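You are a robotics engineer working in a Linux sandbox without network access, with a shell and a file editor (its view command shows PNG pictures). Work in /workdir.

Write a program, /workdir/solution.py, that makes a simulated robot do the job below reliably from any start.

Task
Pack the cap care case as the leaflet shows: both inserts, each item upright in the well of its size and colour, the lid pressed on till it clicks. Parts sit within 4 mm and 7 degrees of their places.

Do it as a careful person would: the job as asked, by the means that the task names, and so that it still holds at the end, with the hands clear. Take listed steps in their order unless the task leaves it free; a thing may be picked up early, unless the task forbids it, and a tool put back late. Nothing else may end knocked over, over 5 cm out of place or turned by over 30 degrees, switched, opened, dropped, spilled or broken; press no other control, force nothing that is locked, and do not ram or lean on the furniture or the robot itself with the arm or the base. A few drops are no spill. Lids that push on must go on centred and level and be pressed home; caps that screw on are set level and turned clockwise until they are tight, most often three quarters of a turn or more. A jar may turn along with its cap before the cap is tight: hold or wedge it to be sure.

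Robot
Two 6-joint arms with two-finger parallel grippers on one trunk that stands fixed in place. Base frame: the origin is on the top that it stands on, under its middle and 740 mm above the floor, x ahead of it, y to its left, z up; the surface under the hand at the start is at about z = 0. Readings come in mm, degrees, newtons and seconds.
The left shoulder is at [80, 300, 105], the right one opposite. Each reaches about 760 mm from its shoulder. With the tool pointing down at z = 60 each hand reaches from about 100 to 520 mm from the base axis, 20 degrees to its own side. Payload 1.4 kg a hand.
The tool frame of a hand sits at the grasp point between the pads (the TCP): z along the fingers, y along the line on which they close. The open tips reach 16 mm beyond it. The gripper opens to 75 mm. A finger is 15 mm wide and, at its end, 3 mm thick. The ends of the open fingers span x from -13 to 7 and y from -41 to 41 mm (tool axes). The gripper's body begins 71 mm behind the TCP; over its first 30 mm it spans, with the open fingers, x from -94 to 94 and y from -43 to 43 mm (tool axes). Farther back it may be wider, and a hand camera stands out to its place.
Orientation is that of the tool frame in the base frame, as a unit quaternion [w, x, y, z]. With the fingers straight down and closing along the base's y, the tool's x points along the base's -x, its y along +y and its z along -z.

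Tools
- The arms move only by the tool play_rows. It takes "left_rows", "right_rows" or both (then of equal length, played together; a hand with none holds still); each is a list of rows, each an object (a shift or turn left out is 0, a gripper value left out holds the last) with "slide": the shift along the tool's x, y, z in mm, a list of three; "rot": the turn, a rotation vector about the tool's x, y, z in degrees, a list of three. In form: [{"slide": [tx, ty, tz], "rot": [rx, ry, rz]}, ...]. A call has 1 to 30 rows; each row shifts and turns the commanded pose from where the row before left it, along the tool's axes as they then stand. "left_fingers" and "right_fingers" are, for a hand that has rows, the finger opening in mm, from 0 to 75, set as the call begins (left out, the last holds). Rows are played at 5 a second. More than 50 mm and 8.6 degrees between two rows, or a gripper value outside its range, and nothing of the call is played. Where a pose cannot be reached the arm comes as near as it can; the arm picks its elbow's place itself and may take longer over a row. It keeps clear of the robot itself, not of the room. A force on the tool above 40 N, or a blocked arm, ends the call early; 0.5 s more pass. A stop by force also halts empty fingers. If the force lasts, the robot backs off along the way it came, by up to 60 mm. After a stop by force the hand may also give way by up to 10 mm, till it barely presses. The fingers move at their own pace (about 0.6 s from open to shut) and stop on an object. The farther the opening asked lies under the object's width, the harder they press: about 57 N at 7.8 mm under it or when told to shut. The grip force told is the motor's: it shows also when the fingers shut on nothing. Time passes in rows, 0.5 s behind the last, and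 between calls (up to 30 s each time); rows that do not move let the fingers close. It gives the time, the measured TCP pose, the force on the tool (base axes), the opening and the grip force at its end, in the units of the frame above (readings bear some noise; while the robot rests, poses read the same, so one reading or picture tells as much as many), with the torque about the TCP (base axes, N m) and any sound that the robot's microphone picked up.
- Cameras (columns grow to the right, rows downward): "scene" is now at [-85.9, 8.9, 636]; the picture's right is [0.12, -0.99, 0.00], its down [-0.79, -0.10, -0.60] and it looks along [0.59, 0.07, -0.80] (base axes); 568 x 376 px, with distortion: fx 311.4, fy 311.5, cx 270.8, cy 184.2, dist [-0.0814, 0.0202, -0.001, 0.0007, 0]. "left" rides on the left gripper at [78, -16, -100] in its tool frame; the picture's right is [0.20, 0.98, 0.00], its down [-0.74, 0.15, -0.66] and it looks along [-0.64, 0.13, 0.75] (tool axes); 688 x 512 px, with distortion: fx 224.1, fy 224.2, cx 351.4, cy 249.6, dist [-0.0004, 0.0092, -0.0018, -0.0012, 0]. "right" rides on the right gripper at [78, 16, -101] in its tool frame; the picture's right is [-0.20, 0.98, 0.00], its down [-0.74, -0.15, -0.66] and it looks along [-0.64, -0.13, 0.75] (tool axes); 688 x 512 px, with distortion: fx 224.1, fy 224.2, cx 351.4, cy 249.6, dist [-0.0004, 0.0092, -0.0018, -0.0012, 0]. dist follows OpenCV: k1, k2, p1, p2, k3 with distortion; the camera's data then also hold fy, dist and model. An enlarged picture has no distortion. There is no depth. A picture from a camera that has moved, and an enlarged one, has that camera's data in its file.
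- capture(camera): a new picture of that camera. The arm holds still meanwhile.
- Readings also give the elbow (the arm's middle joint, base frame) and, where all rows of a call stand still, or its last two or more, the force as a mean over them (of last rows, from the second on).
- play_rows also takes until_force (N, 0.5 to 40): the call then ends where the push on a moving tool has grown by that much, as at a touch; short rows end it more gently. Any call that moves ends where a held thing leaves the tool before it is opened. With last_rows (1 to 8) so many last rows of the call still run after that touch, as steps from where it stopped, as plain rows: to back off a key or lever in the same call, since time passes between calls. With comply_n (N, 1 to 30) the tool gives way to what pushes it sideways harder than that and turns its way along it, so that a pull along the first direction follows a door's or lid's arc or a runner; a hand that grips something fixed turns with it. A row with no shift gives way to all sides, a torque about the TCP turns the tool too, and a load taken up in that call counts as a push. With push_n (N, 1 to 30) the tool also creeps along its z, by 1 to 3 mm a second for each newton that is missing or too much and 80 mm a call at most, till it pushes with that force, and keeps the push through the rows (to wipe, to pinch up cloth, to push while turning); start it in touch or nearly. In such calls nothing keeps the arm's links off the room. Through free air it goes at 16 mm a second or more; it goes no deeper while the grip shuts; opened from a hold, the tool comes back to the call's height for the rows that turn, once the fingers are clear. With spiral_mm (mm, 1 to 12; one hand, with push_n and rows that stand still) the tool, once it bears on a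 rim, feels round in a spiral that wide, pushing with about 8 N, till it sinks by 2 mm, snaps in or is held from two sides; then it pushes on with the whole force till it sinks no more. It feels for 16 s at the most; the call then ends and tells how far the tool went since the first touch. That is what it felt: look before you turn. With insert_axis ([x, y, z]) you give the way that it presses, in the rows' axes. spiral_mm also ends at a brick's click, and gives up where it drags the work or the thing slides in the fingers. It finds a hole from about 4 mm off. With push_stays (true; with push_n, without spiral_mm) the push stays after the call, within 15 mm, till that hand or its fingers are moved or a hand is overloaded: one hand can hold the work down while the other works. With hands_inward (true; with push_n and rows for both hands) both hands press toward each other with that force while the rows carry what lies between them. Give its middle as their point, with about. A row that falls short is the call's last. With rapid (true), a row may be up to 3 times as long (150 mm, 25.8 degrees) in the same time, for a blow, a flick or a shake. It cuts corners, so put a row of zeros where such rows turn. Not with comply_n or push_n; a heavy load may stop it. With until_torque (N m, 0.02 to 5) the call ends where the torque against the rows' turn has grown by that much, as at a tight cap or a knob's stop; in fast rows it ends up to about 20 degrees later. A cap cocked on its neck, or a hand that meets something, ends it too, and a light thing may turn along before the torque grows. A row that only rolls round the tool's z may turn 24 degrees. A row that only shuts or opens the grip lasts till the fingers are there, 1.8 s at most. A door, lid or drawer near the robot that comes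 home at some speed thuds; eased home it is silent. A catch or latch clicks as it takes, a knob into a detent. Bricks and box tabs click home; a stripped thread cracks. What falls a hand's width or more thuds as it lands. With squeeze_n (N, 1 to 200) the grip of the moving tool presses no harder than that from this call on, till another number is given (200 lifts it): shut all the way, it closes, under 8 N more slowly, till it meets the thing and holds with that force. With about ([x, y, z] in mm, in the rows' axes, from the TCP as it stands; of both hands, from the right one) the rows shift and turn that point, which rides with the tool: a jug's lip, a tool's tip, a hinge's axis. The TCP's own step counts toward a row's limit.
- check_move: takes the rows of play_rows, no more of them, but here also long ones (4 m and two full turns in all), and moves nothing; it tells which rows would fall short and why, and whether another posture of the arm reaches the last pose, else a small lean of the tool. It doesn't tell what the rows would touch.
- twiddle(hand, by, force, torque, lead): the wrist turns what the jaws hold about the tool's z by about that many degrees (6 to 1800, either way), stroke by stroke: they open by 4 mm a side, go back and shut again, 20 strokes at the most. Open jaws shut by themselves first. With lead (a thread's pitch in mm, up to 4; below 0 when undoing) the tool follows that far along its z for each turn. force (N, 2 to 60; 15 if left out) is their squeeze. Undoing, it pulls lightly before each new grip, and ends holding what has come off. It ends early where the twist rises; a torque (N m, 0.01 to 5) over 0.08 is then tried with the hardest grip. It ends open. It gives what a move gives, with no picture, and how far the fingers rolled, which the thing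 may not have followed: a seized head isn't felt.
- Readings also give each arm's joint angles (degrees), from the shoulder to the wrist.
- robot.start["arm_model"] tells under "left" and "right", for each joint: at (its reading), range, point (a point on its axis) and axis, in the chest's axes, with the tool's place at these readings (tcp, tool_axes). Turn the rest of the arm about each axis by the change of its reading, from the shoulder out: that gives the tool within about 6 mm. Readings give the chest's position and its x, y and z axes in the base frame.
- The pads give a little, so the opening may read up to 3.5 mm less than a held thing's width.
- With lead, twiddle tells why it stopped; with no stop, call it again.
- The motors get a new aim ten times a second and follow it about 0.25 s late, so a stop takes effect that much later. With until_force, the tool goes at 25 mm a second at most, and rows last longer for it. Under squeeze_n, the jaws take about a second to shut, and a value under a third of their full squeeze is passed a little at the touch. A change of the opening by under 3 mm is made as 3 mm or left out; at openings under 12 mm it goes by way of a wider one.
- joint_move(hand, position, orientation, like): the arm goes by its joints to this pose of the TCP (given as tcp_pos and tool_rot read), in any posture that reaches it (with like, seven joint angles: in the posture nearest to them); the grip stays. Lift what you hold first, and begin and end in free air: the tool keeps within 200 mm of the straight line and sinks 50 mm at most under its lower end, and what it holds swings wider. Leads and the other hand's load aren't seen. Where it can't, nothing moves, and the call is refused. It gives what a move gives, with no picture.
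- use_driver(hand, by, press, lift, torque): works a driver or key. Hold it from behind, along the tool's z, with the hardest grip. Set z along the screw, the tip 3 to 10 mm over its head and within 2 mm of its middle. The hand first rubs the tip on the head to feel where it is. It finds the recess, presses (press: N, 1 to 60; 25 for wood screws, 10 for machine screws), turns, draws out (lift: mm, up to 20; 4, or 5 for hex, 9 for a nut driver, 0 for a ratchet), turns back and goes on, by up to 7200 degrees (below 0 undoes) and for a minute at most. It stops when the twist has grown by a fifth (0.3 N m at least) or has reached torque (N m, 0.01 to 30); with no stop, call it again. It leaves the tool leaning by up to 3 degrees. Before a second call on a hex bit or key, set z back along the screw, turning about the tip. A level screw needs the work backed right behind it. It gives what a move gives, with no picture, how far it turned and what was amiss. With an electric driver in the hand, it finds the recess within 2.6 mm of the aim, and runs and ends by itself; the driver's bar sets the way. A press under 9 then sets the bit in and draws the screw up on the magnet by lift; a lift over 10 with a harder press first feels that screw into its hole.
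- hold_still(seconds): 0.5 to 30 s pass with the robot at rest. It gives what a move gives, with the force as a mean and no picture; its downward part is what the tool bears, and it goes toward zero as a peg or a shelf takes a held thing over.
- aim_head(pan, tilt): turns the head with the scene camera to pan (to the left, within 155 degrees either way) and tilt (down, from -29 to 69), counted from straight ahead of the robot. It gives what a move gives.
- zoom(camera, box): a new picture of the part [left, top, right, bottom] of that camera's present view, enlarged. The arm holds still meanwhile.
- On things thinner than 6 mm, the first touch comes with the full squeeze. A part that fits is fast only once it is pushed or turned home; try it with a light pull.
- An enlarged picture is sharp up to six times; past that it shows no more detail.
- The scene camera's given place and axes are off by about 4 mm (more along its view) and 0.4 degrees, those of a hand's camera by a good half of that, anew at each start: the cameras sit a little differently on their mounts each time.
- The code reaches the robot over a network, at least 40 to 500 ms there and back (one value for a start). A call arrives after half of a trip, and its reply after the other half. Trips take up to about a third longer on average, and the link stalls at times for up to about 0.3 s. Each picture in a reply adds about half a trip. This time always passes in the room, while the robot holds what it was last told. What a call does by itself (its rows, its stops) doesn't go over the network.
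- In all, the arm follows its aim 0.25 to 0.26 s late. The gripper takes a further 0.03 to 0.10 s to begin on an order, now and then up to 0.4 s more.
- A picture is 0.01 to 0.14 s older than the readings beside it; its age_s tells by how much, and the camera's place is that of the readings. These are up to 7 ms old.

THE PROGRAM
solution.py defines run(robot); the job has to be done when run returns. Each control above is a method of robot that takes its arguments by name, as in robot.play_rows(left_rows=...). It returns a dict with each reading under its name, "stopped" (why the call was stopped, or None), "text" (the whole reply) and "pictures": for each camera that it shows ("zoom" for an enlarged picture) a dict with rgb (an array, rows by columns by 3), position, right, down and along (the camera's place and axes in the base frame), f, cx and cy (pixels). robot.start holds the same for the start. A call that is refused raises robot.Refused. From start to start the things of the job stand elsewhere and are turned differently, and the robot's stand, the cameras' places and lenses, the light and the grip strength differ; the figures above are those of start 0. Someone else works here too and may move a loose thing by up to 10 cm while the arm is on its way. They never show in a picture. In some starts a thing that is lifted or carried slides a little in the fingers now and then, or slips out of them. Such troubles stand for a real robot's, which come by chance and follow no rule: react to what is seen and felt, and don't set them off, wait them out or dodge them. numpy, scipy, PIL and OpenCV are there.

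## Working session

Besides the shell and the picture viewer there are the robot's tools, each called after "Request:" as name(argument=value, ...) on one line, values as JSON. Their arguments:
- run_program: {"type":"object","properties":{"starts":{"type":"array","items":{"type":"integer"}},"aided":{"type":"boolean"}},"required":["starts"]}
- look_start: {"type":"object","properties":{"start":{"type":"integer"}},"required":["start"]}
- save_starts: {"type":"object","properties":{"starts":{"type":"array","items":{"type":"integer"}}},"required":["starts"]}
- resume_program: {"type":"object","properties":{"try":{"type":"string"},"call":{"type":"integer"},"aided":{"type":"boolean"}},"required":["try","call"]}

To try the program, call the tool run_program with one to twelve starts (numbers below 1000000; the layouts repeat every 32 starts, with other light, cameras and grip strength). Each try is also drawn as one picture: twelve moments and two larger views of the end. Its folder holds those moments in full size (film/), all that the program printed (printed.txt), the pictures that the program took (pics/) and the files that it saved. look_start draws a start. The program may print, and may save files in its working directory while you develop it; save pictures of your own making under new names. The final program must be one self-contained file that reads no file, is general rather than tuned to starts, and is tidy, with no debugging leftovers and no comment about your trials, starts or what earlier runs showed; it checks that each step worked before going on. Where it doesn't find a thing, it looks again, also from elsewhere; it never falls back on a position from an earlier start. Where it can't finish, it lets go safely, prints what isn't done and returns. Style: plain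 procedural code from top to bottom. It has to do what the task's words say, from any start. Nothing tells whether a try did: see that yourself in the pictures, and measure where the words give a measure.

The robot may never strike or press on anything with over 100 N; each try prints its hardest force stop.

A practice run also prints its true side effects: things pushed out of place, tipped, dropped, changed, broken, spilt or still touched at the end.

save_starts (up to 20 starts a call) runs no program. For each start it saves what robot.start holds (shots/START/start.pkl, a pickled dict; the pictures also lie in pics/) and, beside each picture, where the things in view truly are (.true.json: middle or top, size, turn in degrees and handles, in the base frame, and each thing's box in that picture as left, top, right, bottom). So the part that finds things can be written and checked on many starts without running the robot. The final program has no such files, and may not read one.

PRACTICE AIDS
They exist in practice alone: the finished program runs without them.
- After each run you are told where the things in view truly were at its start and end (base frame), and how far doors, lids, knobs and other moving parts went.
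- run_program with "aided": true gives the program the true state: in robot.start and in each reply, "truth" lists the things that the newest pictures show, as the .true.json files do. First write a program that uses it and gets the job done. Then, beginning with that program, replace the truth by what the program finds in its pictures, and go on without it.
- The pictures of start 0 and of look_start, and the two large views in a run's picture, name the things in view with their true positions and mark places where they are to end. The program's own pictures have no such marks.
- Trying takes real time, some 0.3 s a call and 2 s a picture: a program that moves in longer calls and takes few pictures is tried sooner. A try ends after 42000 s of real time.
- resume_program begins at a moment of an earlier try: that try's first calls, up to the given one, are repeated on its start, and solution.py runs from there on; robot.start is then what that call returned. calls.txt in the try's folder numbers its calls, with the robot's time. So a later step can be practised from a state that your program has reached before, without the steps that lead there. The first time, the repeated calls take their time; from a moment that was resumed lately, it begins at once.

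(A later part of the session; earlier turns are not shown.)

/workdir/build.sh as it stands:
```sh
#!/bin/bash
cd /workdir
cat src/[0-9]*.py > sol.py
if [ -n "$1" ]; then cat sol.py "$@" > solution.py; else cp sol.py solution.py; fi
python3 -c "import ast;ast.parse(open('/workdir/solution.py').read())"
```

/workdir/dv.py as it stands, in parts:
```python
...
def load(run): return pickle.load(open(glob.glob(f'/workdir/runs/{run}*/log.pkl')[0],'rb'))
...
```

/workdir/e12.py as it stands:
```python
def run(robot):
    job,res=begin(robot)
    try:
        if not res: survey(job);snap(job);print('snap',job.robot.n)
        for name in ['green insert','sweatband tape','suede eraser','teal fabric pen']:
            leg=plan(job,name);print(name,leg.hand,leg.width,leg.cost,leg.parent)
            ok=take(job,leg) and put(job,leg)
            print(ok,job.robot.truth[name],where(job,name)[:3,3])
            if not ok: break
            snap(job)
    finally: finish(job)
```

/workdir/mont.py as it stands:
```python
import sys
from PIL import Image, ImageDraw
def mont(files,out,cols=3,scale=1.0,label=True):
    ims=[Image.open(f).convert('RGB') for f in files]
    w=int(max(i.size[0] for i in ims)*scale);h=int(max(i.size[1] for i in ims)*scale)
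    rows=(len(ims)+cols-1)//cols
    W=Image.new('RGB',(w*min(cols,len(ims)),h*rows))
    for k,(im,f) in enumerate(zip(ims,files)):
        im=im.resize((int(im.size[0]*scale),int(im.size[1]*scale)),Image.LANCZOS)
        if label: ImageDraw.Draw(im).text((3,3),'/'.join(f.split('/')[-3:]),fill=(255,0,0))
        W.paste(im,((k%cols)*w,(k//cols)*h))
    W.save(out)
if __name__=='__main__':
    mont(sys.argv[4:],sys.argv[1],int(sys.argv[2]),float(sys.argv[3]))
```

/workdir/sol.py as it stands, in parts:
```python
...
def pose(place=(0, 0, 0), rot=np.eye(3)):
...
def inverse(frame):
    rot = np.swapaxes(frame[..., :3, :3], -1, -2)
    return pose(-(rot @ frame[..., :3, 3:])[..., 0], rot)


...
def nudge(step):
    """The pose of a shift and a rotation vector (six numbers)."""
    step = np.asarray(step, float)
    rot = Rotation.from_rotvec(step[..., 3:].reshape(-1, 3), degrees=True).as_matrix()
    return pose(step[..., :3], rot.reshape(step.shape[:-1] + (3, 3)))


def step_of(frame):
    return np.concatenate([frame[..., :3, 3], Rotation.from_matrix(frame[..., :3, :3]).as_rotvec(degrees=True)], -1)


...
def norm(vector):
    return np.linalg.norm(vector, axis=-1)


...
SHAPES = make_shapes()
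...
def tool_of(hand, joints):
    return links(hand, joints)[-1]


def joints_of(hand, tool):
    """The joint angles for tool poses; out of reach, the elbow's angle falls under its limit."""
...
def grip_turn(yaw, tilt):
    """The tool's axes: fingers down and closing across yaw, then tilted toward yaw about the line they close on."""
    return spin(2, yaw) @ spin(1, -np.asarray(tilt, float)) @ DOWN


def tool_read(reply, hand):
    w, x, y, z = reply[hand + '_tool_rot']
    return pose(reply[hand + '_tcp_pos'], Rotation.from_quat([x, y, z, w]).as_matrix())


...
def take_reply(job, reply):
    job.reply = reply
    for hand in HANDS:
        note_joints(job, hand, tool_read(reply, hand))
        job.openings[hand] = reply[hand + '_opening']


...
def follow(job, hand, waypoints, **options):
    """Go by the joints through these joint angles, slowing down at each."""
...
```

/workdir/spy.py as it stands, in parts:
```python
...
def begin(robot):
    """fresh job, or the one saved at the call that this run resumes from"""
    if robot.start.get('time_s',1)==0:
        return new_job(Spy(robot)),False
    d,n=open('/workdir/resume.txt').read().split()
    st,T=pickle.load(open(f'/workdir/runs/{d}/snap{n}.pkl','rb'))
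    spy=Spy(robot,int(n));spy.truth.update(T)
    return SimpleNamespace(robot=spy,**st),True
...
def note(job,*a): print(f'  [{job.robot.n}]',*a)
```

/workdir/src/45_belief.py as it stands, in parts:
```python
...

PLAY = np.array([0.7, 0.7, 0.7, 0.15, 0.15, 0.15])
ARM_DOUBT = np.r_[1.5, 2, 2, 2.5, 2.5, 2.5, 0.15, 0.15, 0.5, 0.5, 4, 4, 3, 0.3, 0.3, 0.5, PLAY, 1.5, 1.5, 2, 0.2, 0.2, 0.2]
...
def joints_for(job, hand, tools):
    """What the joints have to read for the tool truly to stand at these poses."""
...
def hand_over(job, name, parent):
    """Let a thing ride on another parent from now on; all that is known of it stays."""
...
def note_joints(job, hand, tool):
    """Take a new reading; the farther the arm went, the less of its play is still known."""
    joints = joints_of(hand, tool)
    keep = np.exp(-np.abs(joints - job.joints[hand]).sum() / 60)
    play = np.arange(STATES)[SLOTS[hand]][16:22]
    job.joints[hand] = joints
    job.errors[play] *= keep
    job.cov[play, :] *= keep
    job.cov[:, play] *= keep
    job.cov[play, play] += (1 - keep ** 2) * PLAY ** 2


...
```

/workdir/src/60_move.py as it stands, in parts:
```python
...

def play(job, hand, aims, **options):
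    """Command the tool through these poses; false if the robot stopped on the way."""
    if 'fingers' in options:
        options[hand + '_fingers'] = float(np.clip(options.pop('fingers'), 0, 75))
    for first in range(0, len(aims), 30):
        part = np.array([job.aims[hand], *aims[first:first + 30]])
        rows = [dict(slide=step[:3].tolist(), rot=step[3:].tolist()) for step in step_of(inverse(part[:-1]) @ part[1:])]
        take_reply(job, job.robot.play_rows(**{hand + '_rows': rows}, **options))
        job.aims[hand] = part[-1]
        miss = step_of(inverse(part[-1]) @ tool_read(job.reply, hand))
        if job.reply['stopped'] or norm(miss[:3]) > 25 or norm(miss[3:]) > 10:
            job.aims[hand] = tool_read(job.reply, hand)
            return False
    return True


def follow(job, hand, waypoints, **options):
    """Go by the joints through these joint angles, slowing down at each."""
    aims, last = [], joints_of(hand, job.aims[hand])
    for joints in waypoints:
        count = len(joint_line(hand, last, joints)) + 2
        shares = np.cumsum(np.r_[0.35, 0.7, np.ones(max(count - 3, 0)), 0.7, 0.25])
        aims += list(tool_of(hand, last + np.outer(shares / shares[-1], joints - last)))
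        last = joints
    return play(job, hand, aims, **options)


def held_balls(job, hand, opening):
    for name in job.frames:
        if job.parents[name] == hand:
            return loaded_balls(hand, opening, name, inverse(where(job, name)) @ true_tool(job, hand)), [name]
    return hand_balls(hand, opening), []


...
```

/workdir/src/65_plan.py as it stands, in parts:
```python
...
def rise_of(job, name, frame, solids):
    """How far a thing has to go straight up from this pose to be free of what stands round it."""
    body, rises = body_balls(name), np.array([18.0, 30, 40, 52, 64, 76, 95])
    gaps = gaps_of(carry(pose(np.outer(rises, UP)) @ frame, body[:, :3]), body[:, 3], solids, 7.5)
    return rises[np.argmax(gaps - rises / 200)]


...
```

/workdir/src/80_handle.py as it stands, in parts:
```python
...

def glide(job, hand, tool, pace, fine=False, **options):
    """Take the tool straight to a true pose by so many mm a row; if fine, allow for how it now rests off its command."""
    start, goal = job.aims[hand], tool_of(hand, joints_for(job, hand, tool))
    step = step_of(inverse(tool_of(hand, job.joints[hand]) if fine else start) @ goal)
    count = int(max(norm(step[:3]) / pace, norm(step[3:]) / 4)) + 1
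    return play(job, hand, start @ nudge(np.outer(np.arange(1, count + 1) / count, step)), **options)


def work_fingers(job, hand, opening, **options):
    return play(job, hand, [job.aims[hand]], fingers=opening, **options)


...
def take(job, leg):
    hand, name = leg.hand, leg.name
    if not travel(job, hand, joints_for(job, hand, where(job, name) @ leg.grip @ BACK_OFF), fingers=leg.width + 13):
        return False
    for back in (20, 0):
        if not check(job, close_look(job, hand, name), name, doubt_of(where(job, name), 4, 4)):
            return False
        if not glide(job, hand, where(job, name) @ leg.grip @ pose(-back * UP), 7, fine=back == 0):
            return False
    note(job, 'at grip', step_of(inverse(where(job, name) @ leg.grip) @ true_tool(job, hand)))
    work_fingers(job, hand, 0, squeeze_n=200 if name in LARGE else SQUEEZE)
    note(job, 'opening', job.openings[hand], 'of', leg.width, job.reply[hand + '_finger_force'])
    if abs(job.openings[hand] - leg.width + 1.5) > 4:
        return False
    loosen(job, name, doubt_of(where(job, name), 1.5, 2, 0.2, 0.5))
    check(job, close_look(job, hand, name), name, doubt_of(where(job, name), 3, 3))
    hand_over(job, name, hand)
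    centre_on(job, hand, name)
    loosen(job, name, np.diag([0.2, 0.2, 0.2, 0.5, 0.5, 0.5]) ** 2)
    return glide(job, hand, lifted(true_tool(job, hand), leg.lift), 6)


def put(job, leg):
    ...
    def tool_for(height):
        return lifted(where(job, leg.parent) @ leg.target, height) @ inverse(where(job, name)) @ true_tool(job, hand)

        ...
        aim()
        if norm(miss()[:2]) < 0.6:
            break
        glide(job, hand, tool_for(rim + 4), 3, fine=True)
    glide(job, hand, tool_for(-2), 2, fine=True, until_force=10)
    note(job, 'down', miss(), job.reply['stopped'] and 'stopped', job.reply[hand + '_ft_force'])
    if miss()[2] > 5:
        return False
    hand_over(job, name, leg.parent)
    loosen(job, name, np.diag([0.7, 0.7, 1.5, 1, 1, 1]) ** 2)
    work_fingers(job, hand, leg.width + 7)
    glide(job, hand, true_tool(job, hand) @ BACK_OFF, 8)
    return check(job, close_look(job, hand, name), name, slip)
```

Request:
resume_program(try="022_start32", call=42, aided=true)

```text
start 32: the program ran to its end; ended at 113 s after 23 calls; force stops 0; side effects: pen insert is still touched; picture: runs/024_start32/film.png
truly, at the start (base frame, mm): care case middle [349.0, 182.0, 16.0], turned -91.0 degrees; grey insert middle [533.0, -165.0, 21.0], turned -93.0 degrees; wash bottle middle [171.0, 244.0, 39.0], turned 99.0 degrees; rinse bottle middle [493.0, 334.0, 39.0], turned -136.0 degrees; proofer bottle middle [239.0, 504.0, 39.0], turned -73.0 degrees; wax jar middle [324.0, 600.0, 22.0], turned 83.0 degrees; balm jar middle [329.0, 396.0, 22.0], turned 19.0 degrees; green insert middle [548.0, -349.0, 21.0], turned -90.0 degrees; red fabric pen middle [342.0, -100.0, 44.0], turned -79.0 degrees; black fabric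 pen middle [351.0, -144.0, 44.0], turned -79.0 degrees; purple fabric pen middle [360.0, -188.0, 44.0], turned -79.0 degrees; teal fabric pen middle [369.0, -232.0, 44.0], turned -79.0 degrees; suede eraser middle [154.0, 67.0, 22.0], turned -112.0 degrees; sweatband tape middle [150.0, -108.0, 21.0], turned 87.0 degrees; felt brush middle [188.0, -297.0, 22.0], turned 178.0 degrees; stain soap middle [142.0, -205.0, 22.0], turned 37.0 degrees
truly, at the end (base frame, mm): care case middle [349.0, 182.0, 16.0], turned -91.0 degrees; grey insert middle [533.0, -165.0, 21.0], turned -93.0 degrees; wash bottle middle [171.0, 244.0, 39.0], turned 99.0 degrees; rinse bottle middle [493.0, 334.0, 39.0], turned -136.0 degrees; balm jar middle [329.0, 396.0, 22.0], turned 19.0 degrees; green insert middle [293.0, 88.0, 152.0], turned -90.0 degrees; red fabric pen middle [342.0, -100.0, 44.0], turned -79.0 degrees; black fabric pen middle [351.0, -144.0, 44.0], turned -79.0 degrees; purple fabric pen middle [360.0, -188.0, 44.0], turned -79.0 degrees; teal fabric pen middle [369.0, -232.0, 44.0], turned -79.0 degrees; suede eraser middle [154.0, 67.0, 22.0], turned -112.0 degrees; sweatband tape middle [150.0, -108.0, 21.0], turned 87.0 degrees; stain soap middle [142.0, -205.0, 22.0], turned 37.0 degrees; lint refill middle [244.0, -123.0, 30.0], turned -5.0 degrees; case lid middle [546.0, 555.0, 47.0], turned -60.0 degrees; pen block middle [355.0, -166.0, 12.0], turned -79.0 degrees
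out of reach, approached as far as the arm can: row 2 (row 2: joint 4 at its end (1 is at the shoulder); short by 7.0 mm and 0.0 degrees)']
       [  6.6  -7.1 -36.4  -1.1  -1.2   0.3]
still 105.4 [  8.7  -8.6 -40.   -0.9  -1.1  -0. ] [ 60.2  48.7  30.3  88.9 112.   55.9] [-0.3, -0.8, -2.8] ['right hand out of reach, approached as far as the arm can: row 2 (row 2: joint 4 at its end (1 is at the shoulder); short by 7.0 mm and 0.0 degrees)']
still 106.4 [  8.3 -10.3 -49.4  -1.7  -1.6   0.2] [ 60.5  46.6  32.2  88.2 112.   55.9] [2.9, 6.2, 1.5] ['right hand out of reach, approached as far as the arm can: row 2 (row 2: joint 4 at its end (1 is at the shoulder); short by 7.0 mm and 0.0 degrees)']
still 107.4 [ 10.1 -11.9 -51.2  -1.6  -1.7   0.1] [ 60.7  45.4  34.   87.6 112.2  56.1] [0.3, 0.5, -1.9] ['right hand out of reach, approached as far as the arm can: row 2 (row 2: joint 4 at its end (1 is at the shoulder); short by 7.0 mm and 0.0 degrees)']
still 108.4 [ 10.6 -12.9 -56.3  -1.9  -1.7   0.2] [ 60.9  44.7  34.2  87.9 112.   56.2] [-0.9, 0.2, -2.6] ['right hand out of reach, approached as far as the arm can: row 2 (row 2: joint 4 at its end (1 is at the shoulder); short by 7.0 mm and 0.0 degrees)']
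int 109.4 [ 12.1 -13.9 -61.5  -2.2  -1.9   0.1] [ 61.3  43.8  34.8  88.  112.3  56.4] [-2.8, -6.4, -5.8] ['right hand out of reach, approached as far as the arm can: row 2 (row 2: joint 4 at its end (1 is at the shoulder); short by 7.0 mm and 0.0 degrees)']
int 110.4 [ 12.8 -15.  -66.7  -2.5  -1.9   0.2] [ 61.4  43.2  34.9  88.3 112.1  56.6] [1.0, 1.7, -1.2] ['right hand out of reach, approached as far as the arm can: row 2 (row 2: joint 4 at its end (1 is at the shoulder); short by 7.0 mm and 0.0 degrees)']
int 111.4 [ 14.5 -16.4 -71.4  -2.6  -2.3   0.2] [ 61.9  42.   36.   88.2 112.4  56.8] [0.5, 2.1, -0.6] ['right hand out of reach, approached as far as the arm can: row 2 (row 2: joint 4 at its end (1 is at the shoulder); short by 7.0 mm and 0.0 degrees)']
int 112.4 [ 15.1 -18.2 -75.   -2.9  -2.2   0.2] [ 61.9  41.4  36.3  88.4 112.3  56.9] [1.3, 0.5, -1.2] ['right hand out of reach, approached as far as the arm can: row 2 (row 2: joint 4 at its end (1 is at the shoulder); short by 7.0 mm and 0.0 degrees)']
int 113.4 [ 15.6 -21.  -81.4  -3.2  -2.5   0.5] [ 62.1  39.5  38.3  87.8 112.4  57.1] [3.6, 8.0, 2.9] ['right hand out of reach, approached as far as the arm can: row 2 (row 2: joint 4 at its end (1 is at the shoulder); short by 7.0 mm and 0.0 degrees)']
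```

```bash
cd /workdir && cat > e14.py <<'EOF'
def run(robot):
    job,res=begin(robot);hand='right'
    def go(slides):
        rep=robot.play_rows(right_rows=[dict(slide=list(map(float,s)),rot=[0.,0.,0.]) for s in slides])
        job.rep=rep;take_reply(job,rep)
        return tool_read(rep,hand)
    def series(tag,slides,n):
        P=[]
        for i in range(n):
            P.append(go(slides)[:3,3]-job.aims[hand][:3,3]);r=job.rep
            if 'reach' in r['text']: tag+='!'
        print(tag,np.array(r['right_joint angles'])[[0,1,3,4,5,6]],' '.join(str(p.round(1)) for p in P))
    for place,tilt in (([300,30,110],24),([330,-60,140],10)):
        follow(job,hand,[joints_of(hand,pose(place,grip_turn(20,tilt)))])
        series('int',[[0,0,-6]]*2+[[0,0,0]]+[[0,0,3]]*4,10)
        series('slow',[[0,0,-6]]*2+[[0,0,0]]+[[0,0,3]]*2+[[0,0,1]]*6,6)
        series('round',[[0,0,-0.44]]*24+[[0,0,-1.44]]+[[0,0,3]]*4,4)
EOF
./build.sh spy.py e14.py; head -c 1500 runs/024_start32/printed.txt | cut -c1-200
```

```text
int 86.0 [ 1.9 -0.8 -2.9  0.3  0.1 -0.2] [ 58.3  56.2  23.6  89.  111.3  54.2] [0.3, 0.2, -1.0] ['right hand out of reach, approached as far as the arm can: row 2 (row 2: joint 4 at its end (1 is at t
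int 87.9 [ 2.  -0.8 -6.2 -0.  -0.4 -0.1] [ 58.6  54.5  26.3  87.6 111.5  54.4] [0.1, -0.1, -0.7] []
int 90.2 [ 1.5 -0.7 -5.5 -0.1 -0.4 -0.1] [ 58.5  54.4  26.6  87.3 111.5  54.2] [-4.3, -6.6, -3.3] []
int 92.1 [ 0.9 -1.  -6.6 -0.2 -0.6  0.1] [ 58.5  53.8  27.5  86.8 111.5  54.3] [2.8, 3.4, 0.6] []
int 93.1 [  1.3  -2.4 -12.   -0.2  -0.4  -0.2] [ 58.7  54.4  25.   88.9 111.5  54.4] [-0.3, -0.5, -1.3] ['right hand out of reach, approached as far as the arm can: row 2 (row 2: joint 4 at its end (1
int 94.1 [  4.5  -4.  -12.7   0.1  -0.6  -0.1] [ 59.   51.9  29.9  86.6 111.8  54.7] [-1.3, -3.9, -3.0] ['right hand out of reach, approached as far as the arm can: row 2 (row 2: joint 4 at its end (1
int 95.2 [  2.9  -4.5 -20.2  -0.3  -0.7   0.1] [ 59.1  52.1  27.8  88.2 111.8  54.9] [-3.0, -5.5, -3.2] ['right hand out of reach, approached as far as the arm can: row 2 (row 2: joint 4 at its end (1
wait 96.2 [  5.9  -4.9 -23.5  -0.2  -0.6  -0.1] [ 59.4  52.   27.6  88.9 111.8  55.2] [0.9, 0.9, -2.4] ['right hand out of reach, approached as far as the arm can: row 2 (row 2: joi
```

Request:
resume_program(try="022_start32", call=42, aided=true)

```text
start 32: the program ran to its end; ended at 213 s after 42 calls; force stops 0; side effects: pen insert is still touched; picture: runs/025_start32/film.png
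truly, at the start (base frame, mm): care case middle [349.0, 182.0, 16.0], turned -91.0 degrees; grey insert middle [533.0, -165.0, 21.0], turned -93.0 degrees; wash bottle middle [171.0, 244.0, 39.0], turned 99.0 degrees; rinse bottle middle [493.0, 334.0, 39.0], turned -136.0 degrees; proofer bottle middle [239.0, 504.0, 39.0], turned -73.0 degrees; wax jar middle [324.0, 600.0, 22.0], turned 83.0 degrees; balm jar middle [329.0, 396.0, 22.0], turned 19.0 degrees; green insert middle [548.0, -349.0, 21.0], turned -90.0 degrees; red fabric pen middle [342.0, -100.0, 44.0], turned -79.0 degrees; black fabric pen middle [351.0, -144.0, 44.0], turned -79.0 degrees; purple fabric pen middle [360.0, -188.0, 44.0], turned -79.0 degrees; teal fabric pen middle [369.0, -232.0, 44.0], turned -79.0 degrees; suede eraser middle [154.0, 67.0, 22.0], turned -112.0 degrees; sweatband tape middle [150.0, -108.0, 21.0], turned 87.0 degrees; felt brush middle [188.0, -297.0, 22.0], turned 178.0 degrees; stain soap middle [142.0, -205.0, 22.0], turned 37.0 degrees
truly, at the end (base frame, mm): care case middle [349.0, 182.0, 16.0], turned -91.0 degrees; grey insert middle [533.0, -165.0, 21.0], turned -93.0 degrees; wash bottle middle [171.0, 244.0, 39.0], turned 99.0 degrees; rinse bottle middle [493.0, 334.0, 39.0], turned -136.0 degrees; balm jar middle [329.0, 396.0, 22.0], turned 19.0 degrees; green insert middle [323.0, -60.0, 108.0], turned -72.0 degrees; red fabric pen middle [345.0, -108.0, 44.0], turned -79.0 degrees; black fabric pen middle [353.0, -152.0, 44.0], turned -79.0 degrees; purple fabric pen middle [362.0, -196.0, 44.0], turned -79.0 degrees; teal fabric pen middle [370.0, -240.0, 44.0], turned -79.0 degrees; suede eraser middle [154.0, 67.0, 22.0], turned -112.0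 degrees; sweatband tape middle [150.0, -108.0, 21.0], turned 87.0 degrees; felt brush middle [188.0, -297.0, 22.0], turned 178.0 degrees; stain soap middle [142.0, -205.0, 22.0], turned 37.0 degrees; lint refill middle [244.0, -123.0, 30.0], turned -5.0 degrees; case lid middle [546.0, 555.0, 47.0], turned -60.0 degrees
int [ 56.4  19.4  85.8  55.7 104.2  34.1] [-2.  -2.3 -2. ] [-2.1 -2.3 -1.8] [-1.9 -2.3 -2. ] [-2.1 -2.4 -2.1] [-1.8 -1.7 -1. ] [-1.8 -1.7 -1.2] [-2.2 -2.6 -1.9] [-2.5 -2.5 -1.9] [-2.2 -2.2 -1.8] [-2.4 -2.3 -2.3]
slow [ 56.4  19.5  85.6  55.8 104.1  34.1] [-2.5 -2.5 -2.2] [-3.3 -0.9 -1.1] [-2.3 -2.3 -1.7] [-1.8 -2.  -1.1] [-2.  -2.  -0.4] [-2.1 -1.9 -1.9]
round [ 56.4  19.6  86.   55.  104.1  34. ] [-1.8 -2.  -2.7] [-1.3 -1.3 -3.5] [-1.6 -1.7 -3.8] [-1.  -1.  -4.2]
int [40.8 21.1 76.1 73.8 93.9 20.4] [ 0.9 -0.  -4.8] [ 1.1  0.1 -5.2] [ 0.9 -0.2 -5.8] [ 1.4  0.1 -4.9] [ 1.3 -0.1 -5.8] [ 0.9 -0.4 -5.5] [ 1.  -0.2 -5.1] [ 1.1 -0.  -5.5] [ 0.9 -0.3 -5.6] [ 1.8 -0.4 -4.5]
slow [40.9 21.1 76.4 73.7 93.9 20.5] [ 1.4  0.1 -5.9] [ 1.1 -0.  -5.6] [ 0.9 -0.4 -6.4] [ 1.4 -0.  -5.6] [ 1.3 -0.  -5.1] [ 1.3 -0.1 -5.6]
round [41.  21.1 77.4 72.7 93.9 20.5] [ 1.7 -0.1 -6.8] [ 1.2 -0.1 -8. ] [ 1.6 -0.1 -7.9] [  1.1   0.8 -10. ]
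```

```bash
cd /workdir
python3 - <<'EOF'
p='/workdir/src/60_move.py';s=open(p).read()
a=s.index('def play(');b=s.index('def follow(')
s=s[:a]+'''def play(job, hand, aims, **options):
    """Command the tool through these poses; false if the robot stopped on the way or fell short.

    job.aims keeps the commanded axes, in which rows count, and the place that the tool has truly got to.
    """
    if 'fingers' in options:
        options[hand + '_fingers'] = float(np.clip(options.pop('fingers'), 0, 75))
    for first in range(0, len(aims), 30):
        rows, last = [], job.aims[hand]
        for aim in aims[first:first + 30]:
            step = step_of(inverse(last) @ aim).round(1)
            rows.append(dict(slide=step[:3].tolist(), rot=step[3:].tolist()))
            last = last @ nudge(step)
        take_reply(job, job.robot.play_rows(**{hand + '_rows': rows}, **options))
        miss = step_of(inverse(last) @ tool_read(job.reply, hand))
        job.aims[hand] = last @ nudge(np.r_[miss[:3], miss[3:] * (0.2 if norm(miss[3:]) < 3 else 1)])
        if job.reply['stopped'] or norm(miss[:3]) > 25 or norm(miss[3:]) > 10:
            return False
    return True


def glide(job, hand, tools, pace, **options):
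    """Take the tool in straight lines through these true poses, by so many mm a row."""
    aims, read = [job.aims[hand]], tool_of(hand, job.joints[hand])
    for goal in tool_of(hand, joints_for(job, hand, np.reshape(tools, (-1, 4, 4)))):
        step = step_of(inverse(read) @ goal)
        count = int(max(norm(step[:3]) / pace, norm(step[3:]) / 4)) + 1
        aims += list(aims[-1] @ nudge(np.outer(np.arange(1, count + 1) / count, step)))
        read = goal
    return play(job, hand, aims[1:], **options)


'''+s[b:]
open(p,'w').write(s)
p='/workdir/src/45_belief.py';s=open(p).read()
s=s.replace("PLAY = np.array([0.7, 0.7, 0.7, 0.15, 0.15, 0.15])","PLAY = np.array([0.9, 0.9, 0.7, 0.18, 0.18, 0.18])").replace("sum() / 60)","sum() / 6)")
open(p,'w').write(s)
p='/workdir/src/80_handle.py';s=open(p).read()
a=s.index('def glide(');b=s.index('def work_fingers(')
s=s[:a]+s[b:]
s=s.replace(", 7, fine=back == 0)",", 7)")
a=s.index("    aim()\n    glide");b=s.index("    hand_over(job, name, leg.parent)")
s=s[:a]+'''    aim()
    glide(job, hand, tool_for(rim + 5), 3)
    for attempt in range(5):
        for _ in range(6):
            aim()
            if abs(miss()[:2]).max() < 0.5 and abs(miss()[5]) * np.radians(SHAPES[name]['b']) < 0.4:
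                break
            glide(job, hand, [tool_for(rim + 10), tool_for(rim + 5)], 3)
        glide(job, hand, tool_for(-2), 2.5, until_force=10)
        note(job, 'down', miss(), job.reply['stopped'] and 'stopped', job.reply[hand + '_ft_force'])
        if miss()[2] < 5:
            break
        glide(job, hand, [tool_for(rim + 10), tool_for(rim + 5)], 3)
    else:
        return False
'''+s[b:]
open(p,'w').write(s)
p='/workdir/src/65_plan.py';s=open(p).read()
s=s.replace("solids, 7.5)","solids, 11.5)").replace("np.array([18.0, 30, 40, 52, 64, 76, 95])","np.array([22.0, 33, 43, 55, 67, 79, 97])")
open(p,'w').write(s)
EOF
./build.sh spy.py e12.py; echo "018_start32 33" > resume.txt
```

```text
(no output)
```

Request:
resume_program(try="018_start32", call=33, aided=true)

```text
start 32: the program ran to its end; ended at 151 s after 72 calls; force stops 0; side effects: none; picture: runs/026_start32/film.png
truly, at the start (base frame, mm): care case middle [349.0, 182.0, 16.0], turned -91.0 degrees; grey insert middle [533.0, -165.0, 21.0], turned -93.0 degrees; wash bottle middle [171.0, 244.0, 39.0], turned 99.0 degrees; rinse bottle middle [493.0, 334.0, 39.0], turned -136.0 degrees; proofer bottle middle [239.0, 504.0, 39.0], turned -73.0 degrees; wax jar middle [324.0, 600.0, 22.0], turned 83.0 degrees; balm jar middle [329.0, 396.0, 22.0], turned 19.0 degrees; green insert middle [548.0, -349.0, 21.0], turned -90.0 degrees; red fabric pen middle [342.0, -100.0, 44.0], turned -79.0 degrees; black fabric pen middle [351.0, -144.0, 44.0], turned -79.0 degrees; purple fabric pen middle [360.0, -188.0, 44.0], turned -79.0 degrees; teal fabric pen middle [369.0, -232.0, 44.0], turned -79.0 degrees; suede eraser middle [154.0, 67.0, 22.0], turned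 -112.0 degrees; sweatband tape middle [150.0, -108.0, 21.0], turned 87.0 degrees; felt brush middle [188.0, -297.0, 22.0], turned 178.0 degrees; stain soap middle [142.0, -205.0, 22.0], turned 37.0 degrees
truly, at the end (base frame, mm): care case middle [349.0, 182.0, 16.0], turned -91.0 degrees; grey insert middle [533.0, -165.0, 21.0], turned -93.0 degrees; wash bottle middle [171.0, 244.0, 39.0], turned 99.0 degrees; rinse bottle middle [493.0, 334.0, 39.0], turned -136.0 degrees; balm jar middle [329.0, 396.0, 22.0], turned 19.0 degrees; green insert middle [348.0, 107.0, 27.0], turned -90.0 degrees; red fabric pen middle [342.0, -100.0, 44.0], turned -79.0 degrees; black fabric pen middle [351.0, -144.0, 44.0], turned -79.0 degrees; purple fabric pen middle [360.0, -188.0, 44.0], turned -79.0 degrees; teal fabric pen middle [369.0, -232.0, 44.0], turned -79.0 degrees; suede eraser middle [154.0, 67.0, 22.0], turned -112.0 degrees; felt brush middle [188.0, -297.0, 22.0], turned 178.0 degrees; stain soap middle [142.0, -205.0, 22.0], turned 37.0 degrees; lint refill middle [244.0, -123.0, 30.0], turned -5.0 degrees; case lid middle [546.0, 555.0, 47.0], turned -60.0 degrees; pen block middle [355.0, -166.0, 12.0], turned -79.0 degrees
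.3 34.1  0.1 -0.  -0. ]
  [63] down [ 0.4 -0.4 21.5 -0.  -0.3 -0.2] stopped [-1.0, -1.9, -2.6]
  [65] check right green insert q 0.81 share 0.78 surprise 0
  [66] check right care case q 0.77 share 0.16 surprise 1
  [66] miss [-0.2 -0.3 32.6  0.2  0.3  0.2]
  [67] down [ 0.4  0.5  4.6  0.3 -0.   0.1] stopped [4.9, 7.6, 1.1]
  [70] check right green insert q 0.84 share 0.87 surprise 1
True {'name': 'green insert', 'centre': [348.0, 107.0, 27.0], 'size': [144.0, 184.0, 42.0], 'yaw': -90.0, 'tilt': 0, 'foot_top_z': [6.0, 48.0]} [347.4 106.1   6.6]
sweatband tape left 40 0.02782019977574065 green insert
  [73] check left sweatband tape q 0.66 share 1.00 surprise 6
  [75] check left sweatband tape q 0.62 share 1.00 surprise 2
  [76] at grip [-1.8 -0.6 -0.9 -0.2  0.1  0.1]
  [77] opening 39.2 of 40 21.2
  [78] check left sweatband tape q 0.59 share 0.85 surprise 1
  [78] off centre -0.0
  [81] check left sweatband tape q 0.46 share 0.86 surprise 12
  [82] check left green insert q 0.82 share 0.53 surprise 3
  [82] miss [-3.2 -0.4 36.2  0.2 -0.2 -0.2]
  [84] check left sweatband tape q 0.45 share 0.86 surprise 2
  [85] check left green insert q 0.81 share 0.52 surprise 1
  [85] miss [ 0.4 -1.  25.  -0.2 -0.2  0. ]
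  [87] check left sweatband tape q 0.47 share 0.86 surprise 1
  [88] check left green insert q 0.81 share 0.52 surprise 0
  [88] miss [ 0.6  0.1 25.  -0.   0.1  0.1]
  [90] check left sweatband tape q 0.46 share 0.85 surprise 0
  [91] check left green insert q 0.81 share 0.52 surprise 0
  [91] miss [ 0.5  0.3 25.  -0.   0.1  0. ]
  [93] check left sweatband tape q 0.45 share 0.85 surprise 0
  [94] check left green insert q 0.81 share 0.52 surprise 2
  [94] miss [ 0.5 -0.2 26.1 -0.1  0.1  0. ]
  [96] check left sweatband tape q 0.46 share 0.85 surprise 0
  [97] check left green insert q 0.81 share 0.52 surprise 1
  [97] miss [ 0.5 -0.3 25.1 -0.2  0.1  0. ]
  [98] down [-0.  -0.6  0.3 -0.3 -0.3 -0. ] None [0.6, -0.1, 1.9]
  [101] check left sweatband tape q 0.70 share 0.72 surprise 0
True {'name': 'sweatband tape', 'centre': [409.0, 107.0, 27.0], 'size': [40.0, 40.0, 42.0], 'yaw': 146.0, 'tilt': 0, 'foot_top_z': [6.0, 48.0]} [408.7 105.3   5.6]
suede eraser left 18 0.28301817630660125 green insert
  [103] check left suede eraser q 0.62 share 1.00 surprise 5
  [105] check failed suede eraser 0.4
False {'name': 'suede eraser', 'centre': [154.0, 67.0, 22.0], 'size': [18.0, 36.0, 44.0], 'yaw': -112.0, 'tilt': 0, 'foot_top_z': [0.0, 44.0]} [153.9  66.   -0. ]
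```

```bash
cd /workdir && cat runs/026*/printed.txt | cut -c1-170 | head -150
```

```text
green insert right 12 0.9101177975246315 care case
  [35] check right green insert q 0.82 share 0.90 surprise 3
  [37] check right green insert q 0.77 share 0.82 surprise 1
  [38] at grip [ 0.5 -0.2 -0.9  0.1  0.1  0.1]
  [39] opening 11.5 of 12 57.2
  [40] check right green insert q 0.76 share 0.80 surprise 1
  [40] off centre 2.57
  [43] check right green insert q 0.82 share 0.78 surprise 0
  [44] check right care case q 0.76 share 0.15 surprise 3
  [44] miss [ 4.9  2.3 44.7 -0.9 -0.9  0.1]
  [46] check right green insert q 0.81 share 0.78 surprise 0
  [47] check right care case q 0.77 share 0.16 surprise 1
  [47] miss [-0.1  0.7 29.2 -0.3 -0.5  0. ]
  [49] check right green insert q 0.81 share 0.78 surprise 0
  [50] check right care case q 0.79 share 0.15 surprise 0
  [50] miss [ 0.5  0.4 34.1  0.4  0.1 -0. ]
  [52] check right green insert q 0.81 share 0.78 surprise 0
  [53] check right care case q 0.78 share 0.15 surprise 0
  [53] miss [ 0.8 -0.5 35.9  0.2 -0.   0. ]
  [55] check right green insert q 0.82 share 0.78 surprise 0
  [56] check right care case q 0.78 share 0.15 surprise 2
  [56] miss [-1.6  0.9 38.3  0.2  0.3 -0.1]
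  [58] check right green insert q 0.81 share 0.78 surprise 0
  [59] check right care case q 0.78 share 0.16 surprise 0
  [59] miss [-0.1 -0.7 33.  -0.1 -0.2 -0.1]
  [61] check right green insert q 0.81 share 0.78 surprise 0
  [62] check right care case q 0.78 share 0.16 surprise 0
  [62] miss [-0.3 -0.3 34.1  0.1 -0.  -0. ]
  [63] down [ 0.4 -0.4 21.5 -0.  -0.3 -0.2] stopped [-1.0, -1.9, -2.6]
  [65] check right green insert q 0.81 share 0.78 surprise 0
  [66] check right care case q 0.77 share 0.16 surprise 1
  [66] miss [-0.2 -0.3 32.6  0.2  0.3  0.2]
  [67] down [ 0.4  0.5  4.6  0.3 -0.   0.1] stopped [4.9, 7.6, 1.1]
  [70] check right green insert q 0.84 share 0.87 surprise 1
True {'name': 'green insert', 'centre': [348.0, 107.0, 27.0], 'size': [144.0, 184.0, 42.0], 'yaw': -90.0, 'tilt': 0, 'foot_top_z': [6.0, 48.0]} [347.4 106.1   6.6]
sweatband tape left 40 0.02782019977574065 green insert
  [73] check left sweatband tape q 0.66 share 1.00 surprise 6
  [75] check left sweatband tape q 0.62 share 1.00 surprise 2
  [76] at grip [-1.8 -0.6 -0.9 -0.2  0.1  0.1]
  [77] opening 39.2 of 40 21.2
  [78] check left sweatband tape q 0.59 share 0.85 surprise 1
  [78] off centre -0.0
  [81] check left sweatband tape q 0.46 share 0.86 surprise 12
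  [82] check left green insert q 0.82 share 0.53 surprise 3
  [82] miss [-3.2 -0.4 36.2  0.2 -0.2 -0.2]
  [84] check left sweatband tape q 0.45 share 0.86 surprise 2
  [85] check left green insert q 0.81 share 0.52 surprise 1
  [85] miss [ 0.4 -1.  25.  -0.2 -0.2  0. ]
  [87] check left sweatband tape q 0.47 share 0.86 surprise 1
  [88] check left green insert q 0.81 share 0.52 surprise 0
  [88] miss [ 0.6  0.1 25.  -0.   0.1  0.1]
  [90] check left sweatband tape q 0.46 share 0.85 surprise 0
  [91] check left green insert q 0.81 share 0.52 surprise 0
  [91] miss [ 0.5  0.3 25.  -0.   0.1  0. ]
  [93] check left sweatband tape q 0.45 share 0.85 surprise 0
  [94] check left green insert q 0.81 share 0.52 surprise 2
  [94] miss [ 0.5 -0.2 26.1 -0.1  0.1  0. ]
  [96] check left sweatband tape q 0.46 share 0.85 surprise 0
  [97] check left green insert q 0.81 share 0.52 surprise 1
  [97] miss [ 0.5 -0.3 25.1 -0.2  0.1  0. ]
  [98] down [-0.  -0.6  0.3 -0.3 -0.3 -0. ] None [0.6, -0.1, 1.9]
  [101] check left sweatband tape q 0.70 share 0.72 surprise 0
True {'name': 'sweatband tape', 'centre': [409.0, 107.0, 27.0], 'size': [40.0, 40.0, 42.0], 'yaw': 146.0, 'tilt': 0, 'foot_top_z': [6.0, 48.0]} [408.7 105.3   5.6]
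suede eraser left 18 0.28301817630660125 green insert
  [103] check left suede eraser q 0.62 share 1.00 surprise 5
  [105] check failed suede eraser 0.4
False {'name': 'suede eraser', 'centre': [154.0, 67.0, 22.0], 'size': [18.0, 36.0, 44.0], 'yaw': -112.0, 'tilt': 0, 'foot_top_z': [0.0, 44.0]} [153.9  66.   -0. ]
```

```bash
cd /workdir
ls runs/026_start32/pics/*zoom.png | wc -l; python3 mont.py pics/m.png 3 0.7 $(ls runs/026_start32/pics/*zoom.png | tail -19 | sed -n '1p;3p;4p;5p;6p;7p;17p;18p;19p'); cat g6.py | head -60
```

```text
38
from g4 import *
ALL=pickle.load(open('/tmp/all.pkl','rb'))
def lsq2(names,keys,sp=(.4,.4,.25,.08,.08,.3),its=6):
    O=[o for o in ALL if o[1] in names];S=np.diag(sp)**2;seen={i:o[4] for i,o in enumerate(O)}
    for it in range(its):
        H=np.eye(len(keys))*.3;g=np.zeros(len(keys));sup=[]
        for n in names: build(n)
        for i,(s,n,rgb,v,sn,prior,bl) in enumerate(O):
            v.setdefault('tones',{})
            f=locate(v,n,seen[i],S*4,bl);seen[i]=f['seen'];m=f['marks'];sup.append(f['support']);J=[]
            for k in keys:
                D[k]+=.01;build(n);m2=features(v,SHAPES[n],f['start'],bl);D[k]-=.01
                pos={i:p for i,p in zip(m2['index'],m2['places'])}
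                J.append([((pos.get(i,p)-p)@nn)/.01 for i,p,nn in zip(m['index'],m['places'],m['normals'])])
            build(n);J=np.array(J).T;J[np.abs(J)>30]=0
            A=f['slope'][:,:6];W=f['weight'];Si=np.linalg.inv(S);P=np.linalg.inv(A.T@(A*W[:,None])+Si)
            b=A.T@(W*f['shift'])-Si@step_of(inverse(prior)@f['start'])
            C=J.T@(A*W[:,None]);H+=J.T@(J*W[:,None])-C@P@C.T;g+=J.T@(W*f['shift'])-C@P@b
        d=np.linalg.solve(H,g)
        for k,x in zip(keys,d): D[k]+=x
    print({k:f'{D[k]:.2f}+-{s:.2f}' for k,s in zip(keys,np.sqrt(np.diag(np.linalg.inv(H))))},np.round(np.mean(sup),2))
if __name__=='__main__':
    lsq2(['grey insert'],['ins_z','ins_a','ins_b','ins_sx','ins_sy','g_in','g_out'])
    lsq2(['green insert'],['ins_z','ins_a','ins_b','ins_sx','ins_sy','g_in','g_out'])
    lsq2(['care case'],['lip_a','lip_b','base_a','base_b','base_z','floor','div','div_z'])
    lsq2(['case lid'],['lid_a','lid_b','lid_z','h_a','h_b','h_rho'])
    lsq2([n for n in ITEMS if 'bottle' in n],['bot_h','cap_r','sh_z','lab0','lab1','bot_r'])
    lsq2([n for n in ITEMS if 'jar' in n],['jar_h','jar_r','jar_rho','jar_w0','jar_w1','jar_w2'])
    lsq2([n for n in ITEMS if 'pen' in n],['pen_r','pen_z','pen_rho'])
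    # colours
    from collections import defaultdict
    C=defaultdict(list);inv={tuple(np.round(tone(k),4)):k for k in COLOURS}
    for s,n,rgb,v,sn,prior,bl in ALL:
        v.setdefault('tones',{});m=features(v,SHAPES[n],sn,bl);sp=m['spots'];t=probe(blurred(v,.8),pixels(v,carry(sn,sp[:,:3])))
        key=[(inv[tuple(np.round(r[6:],4))],r[5]>.5) for r in sp]
        for k in set(key): C[(ITEMS[n][6] if n in ITEMS else n,*k)].append(np.median(t[[kk==k for kk in key]],0))
    for k in sorted(C,key=lambda k:(k[1],k[0],k[2])):
        a=np.array(C[k]);print(k[1],k[0],'top' if k[2] else 'side',len(a),np.round(np.exp(a.mean(0))-20),'light sd %.2f'%a.mean(1).std(),'hue sd %.2f'%norm((a-a.mean(1,keepdims=True)).std(0)))
```

View /workdir/pics/m.png

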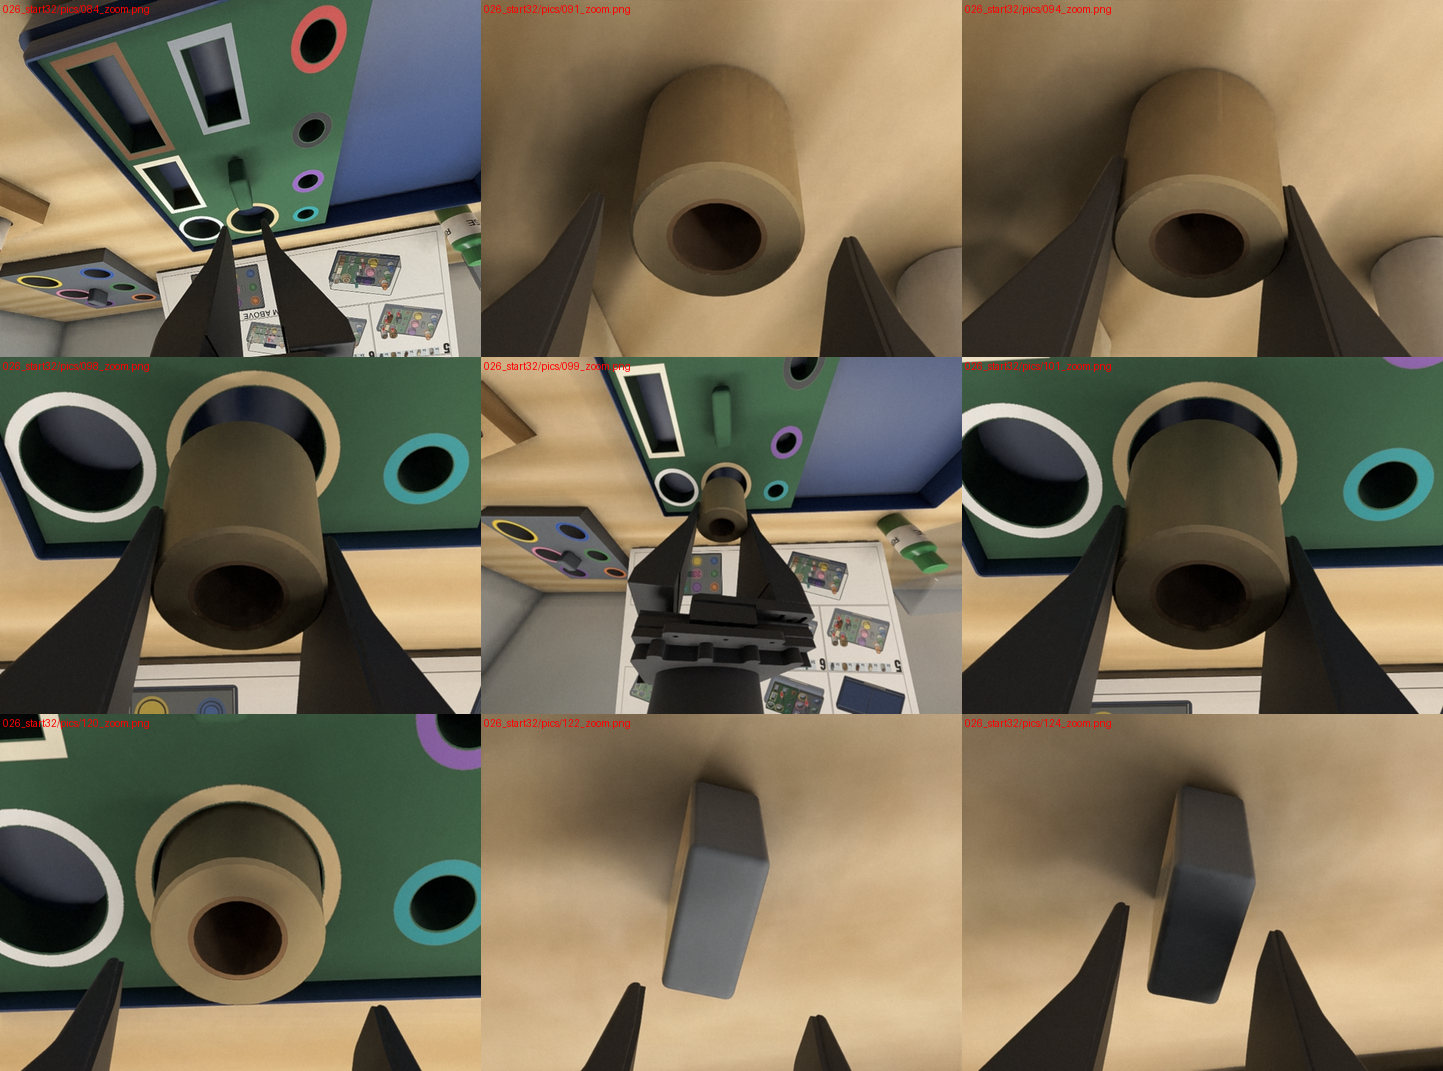

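```bash
cd /workdir && ls -la /tmp/all.pkl; cat g4.py | head -40; python3 - <<'EOF'
import pickle
log=pickle.load(open('/workdir/runs/013_start7/log.pkl','rb'))
print(list(log.keys()) if isinstance(log,dict) else len(log))
EOF
cat dv.py | head -30; cat g5.py
```

```text
-rw-r--r-- 1 agent agent 465103133 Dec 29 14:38 /tmp/all.pkl
from g2 import *
def lsq(O,keys,its=6,spread=[1,1,1,.2,.2,.2]):
    for it in range(its):
        H=np.eye(len(keys))*.3;g=np.zeros(len(keys));sup=[]
        for n in {o[1] for o in O}: build(n)
        for o in O:
            sp=o[5] if len(o)>5 else spread
            f=o[3]=locate(o[2],o[1],o[3]['seen'],np.diag(sp)**2,o[4]);m=f['marks'];sup.append(f['support']);J=[]
            for k in keys:
                D[k]+=.01;build(o[1]);m2=features(o[2],SHAPES[o[1]],f['start'],o[4]);D[k]-=.01
                pos={i:p for i,p in zip(m2['index'],m2['places'])}
                J.append([((pos.get(i,p)-p)@nn)/.01 for i,p,nn in zip(m['index'],m['places'],m['normals'])])
            build(o[1]);J=np.array(J).T;J[np.abs(J)>30]=0
            A=f['slope'][:,:6];W=f['weight'];P=np.linalg.inv(A.T@(A*W[:,None])+np.diag(1/np.array(sp,float)**2))
            C=J.T@(A*W[:,None]);H+=J.T@(J*W[:,None])-C@P@C.T;g+=J.T@(W*f['shift'])-C@P@(A.T@(W*f['shift']))
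        d=np.linalg.solve(H,g)
        for k,x in zip(keys,d): D[k]+=x
    print({k:f'{D[k]:.2f}+-{s:.2f}' for k,s in zip(keys,np.sqrt(np.diag(np.linalg.inv(H))))},np.round(sup,2))
def more(run,name,keys,sp,first):
    L=dict(load(run));T={n:tpose(t) for n,t in L['truth'].items()};O=[]
    for k in keys:
        c=list(L[k]['pictures'].values())[0];cam='scene' if run=='009' else 'left'
        v=rawview(c,wood_gain(L['start']['pictures'][cam]['rgb']))
        f=locate(v,name,inverse(v['pose'])@T[name],np.diag(first)**2)
        if f: O.append([run,name,v,f,[],sp])
    return O
if __name__=='__main__':
    D.update(lip_a=149,lip_b=94,in_a=148,in_b=93,base_z=17,floor=3,div=1.5,div_z=15);build('care case')
    O=gather(['care case'])+more('009','care case',['z care case','case0','case1','case2','case3'],[1,1,2,.15,.15,.2],[6,6,.5,.1,.1,1])
    lsq(O,['lip_a','lip_b','base_z','floor','div','div_z'],spread=[1,1,2,.15,.15,.2])
    save(tiles([overlay(v,[f],1.3) for s,n,v,f,*b in O][1:5],2),'m2')
33
import pickle,glob,numpy as np,cv2,json
from PIL import Image
from kin import *
np.set_printoptions(precision=2,suppress=True,linewidth=160)
def load(run): return pickle.load(open(glob.glob(f'/workdir/runs/{run}*/log.pkl')[0],'rb'))
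def camR(c): return np.array([c['right'],c['down'],c['along']]).T
def project(c,P,pos=None,R=None):
    pos=c['position'] if pos is None else pos;R=camR(c) if R is None else R
    d=(np.asarray(P,float)-pos)@R;x=d[...,0]/d[...,2];y=d[...,1]/d[...,2]
    if 'dist' in c:
        k1,k2,p1,p2,_=c['dist'];r2=x*x+y*y;g=1+k1*r2+k2*r2*r2
        x,y=x*g+2*p1*x*y+p2*(r2+2*x*x),y*g+p1*(r2+2*y*y)+2*p2*x*y
    return np.stack([c['cx']+c['f']*x,c['cy']+c.get('fy',c['f'])*y],-1)
def rect(c,ctr,yaw,z,w,h,res=0.25,pos=None,R=None):
    u,v=np.meshgrid(np.arange(-w/2,w/2,res),np.arange(h/2,-h/2,-res))
    P=np.stack([u,v,0*u],-1)@rz(yaw).T+[ctr[0],ctr[1],z]
    m=project(c,P,pos,R).astype(np.float32)
    return cv2.remap(c['rgb'],m[...,0],m[...,1],cv2.INTER_CUBIC)
def grid(im,w,h,res,step=20):
    im=im.copy()
    for x in np.arange(-(w//2//step)*step,w/2,step):
        i=int((x+w/2)/res);im[::4,i]=(255,255,0);cv2.putText(im,f'{x:.0f}',(i+2,12),0,.4,(255,255,255))
    for y in np.arange(-(h//2//step)*step,h/2,step):
        i=min(int((h/2-y)/res),len(im)-1);im[i,::4]=(255,255,0);cv2.putText(im,f'{y:.0f}',(2,i-2),0,.4,(255,255,255))
    return im
def gain(im,g=None):
    g=g or 235/np.percentile(im,99.5);return np.clip(im*float(g),0,255).astype(np.uint8)
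def save(im,f='m'): Image.fromarray(im).save(f'/workdir/pics/{f}.png')
from g4 import *
def mkjob(L,truth=True):
    job=new_job(SimpleNamespace(start=L['start']))
    T={n:tpose(t) for n,t in L['truth'].items()}
    if 'red fabric pen' in T and 'teal fabric pen' in T:
        a,b=T['red fabric pen'],T['teal fabric pen'];T['pen rack']=standing(*(a+b)[:2,3]/2,yaw_of(a))
    for n,P in T.items(): believe(job,n,P,doubt_of(P,.35,.3))
    return job
if __name__=='__main__':
  ALL=[]
  for s in ['010_start31','010_start4','010_start13','009']:
    L=dict(load(s));job=mkjob(L)
    for h in HANDS: job.joints[h]=np.array([0,-35,72,55,90,0.])
    view_of(job,'scene',L['start']['pictures']['scene'])
    names=[n for n in list(ITEMS)+list(BAYS)+['care case','case lid'] if 'z '+n in L]
    V={n:view_of(job,'scene',L['z '+n]['pictures']['zoom']) for n in names}
    for n in names:
        f=measure(job,V[n],n)
        if f and n in ITEMS: su=learn(job,V[n],n,f)
    print(s,job.errors[:6],np.sqrt(np.diag(job.cov)[:6]))
    for n in names:
        f=measure(job,V[n],n,np.diag([1,1,2,0,0,0.])**2)
        if f:
            print('  ',n,np.round([f['support'],f['colour'],f['share']],2),step_of(inverse(tpose(L['truth'][n]))@camera_of(job,V[n])[0]@f['seen'])[[0,1,2,5]]) if s in('009','010_start4') else 0
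            ALL.append((s,n,V[n]['rgb'],{k:v for k,v in V[n].items() if k in('f','cx','cy','image','free','smooth')},f['seen'],sighting(job,V[n],n)[0],blockers_of(job,V[n],n,f['seen'])))
  pickle.dump(ALL,open('/tmp/all.pkl','wb'))
```

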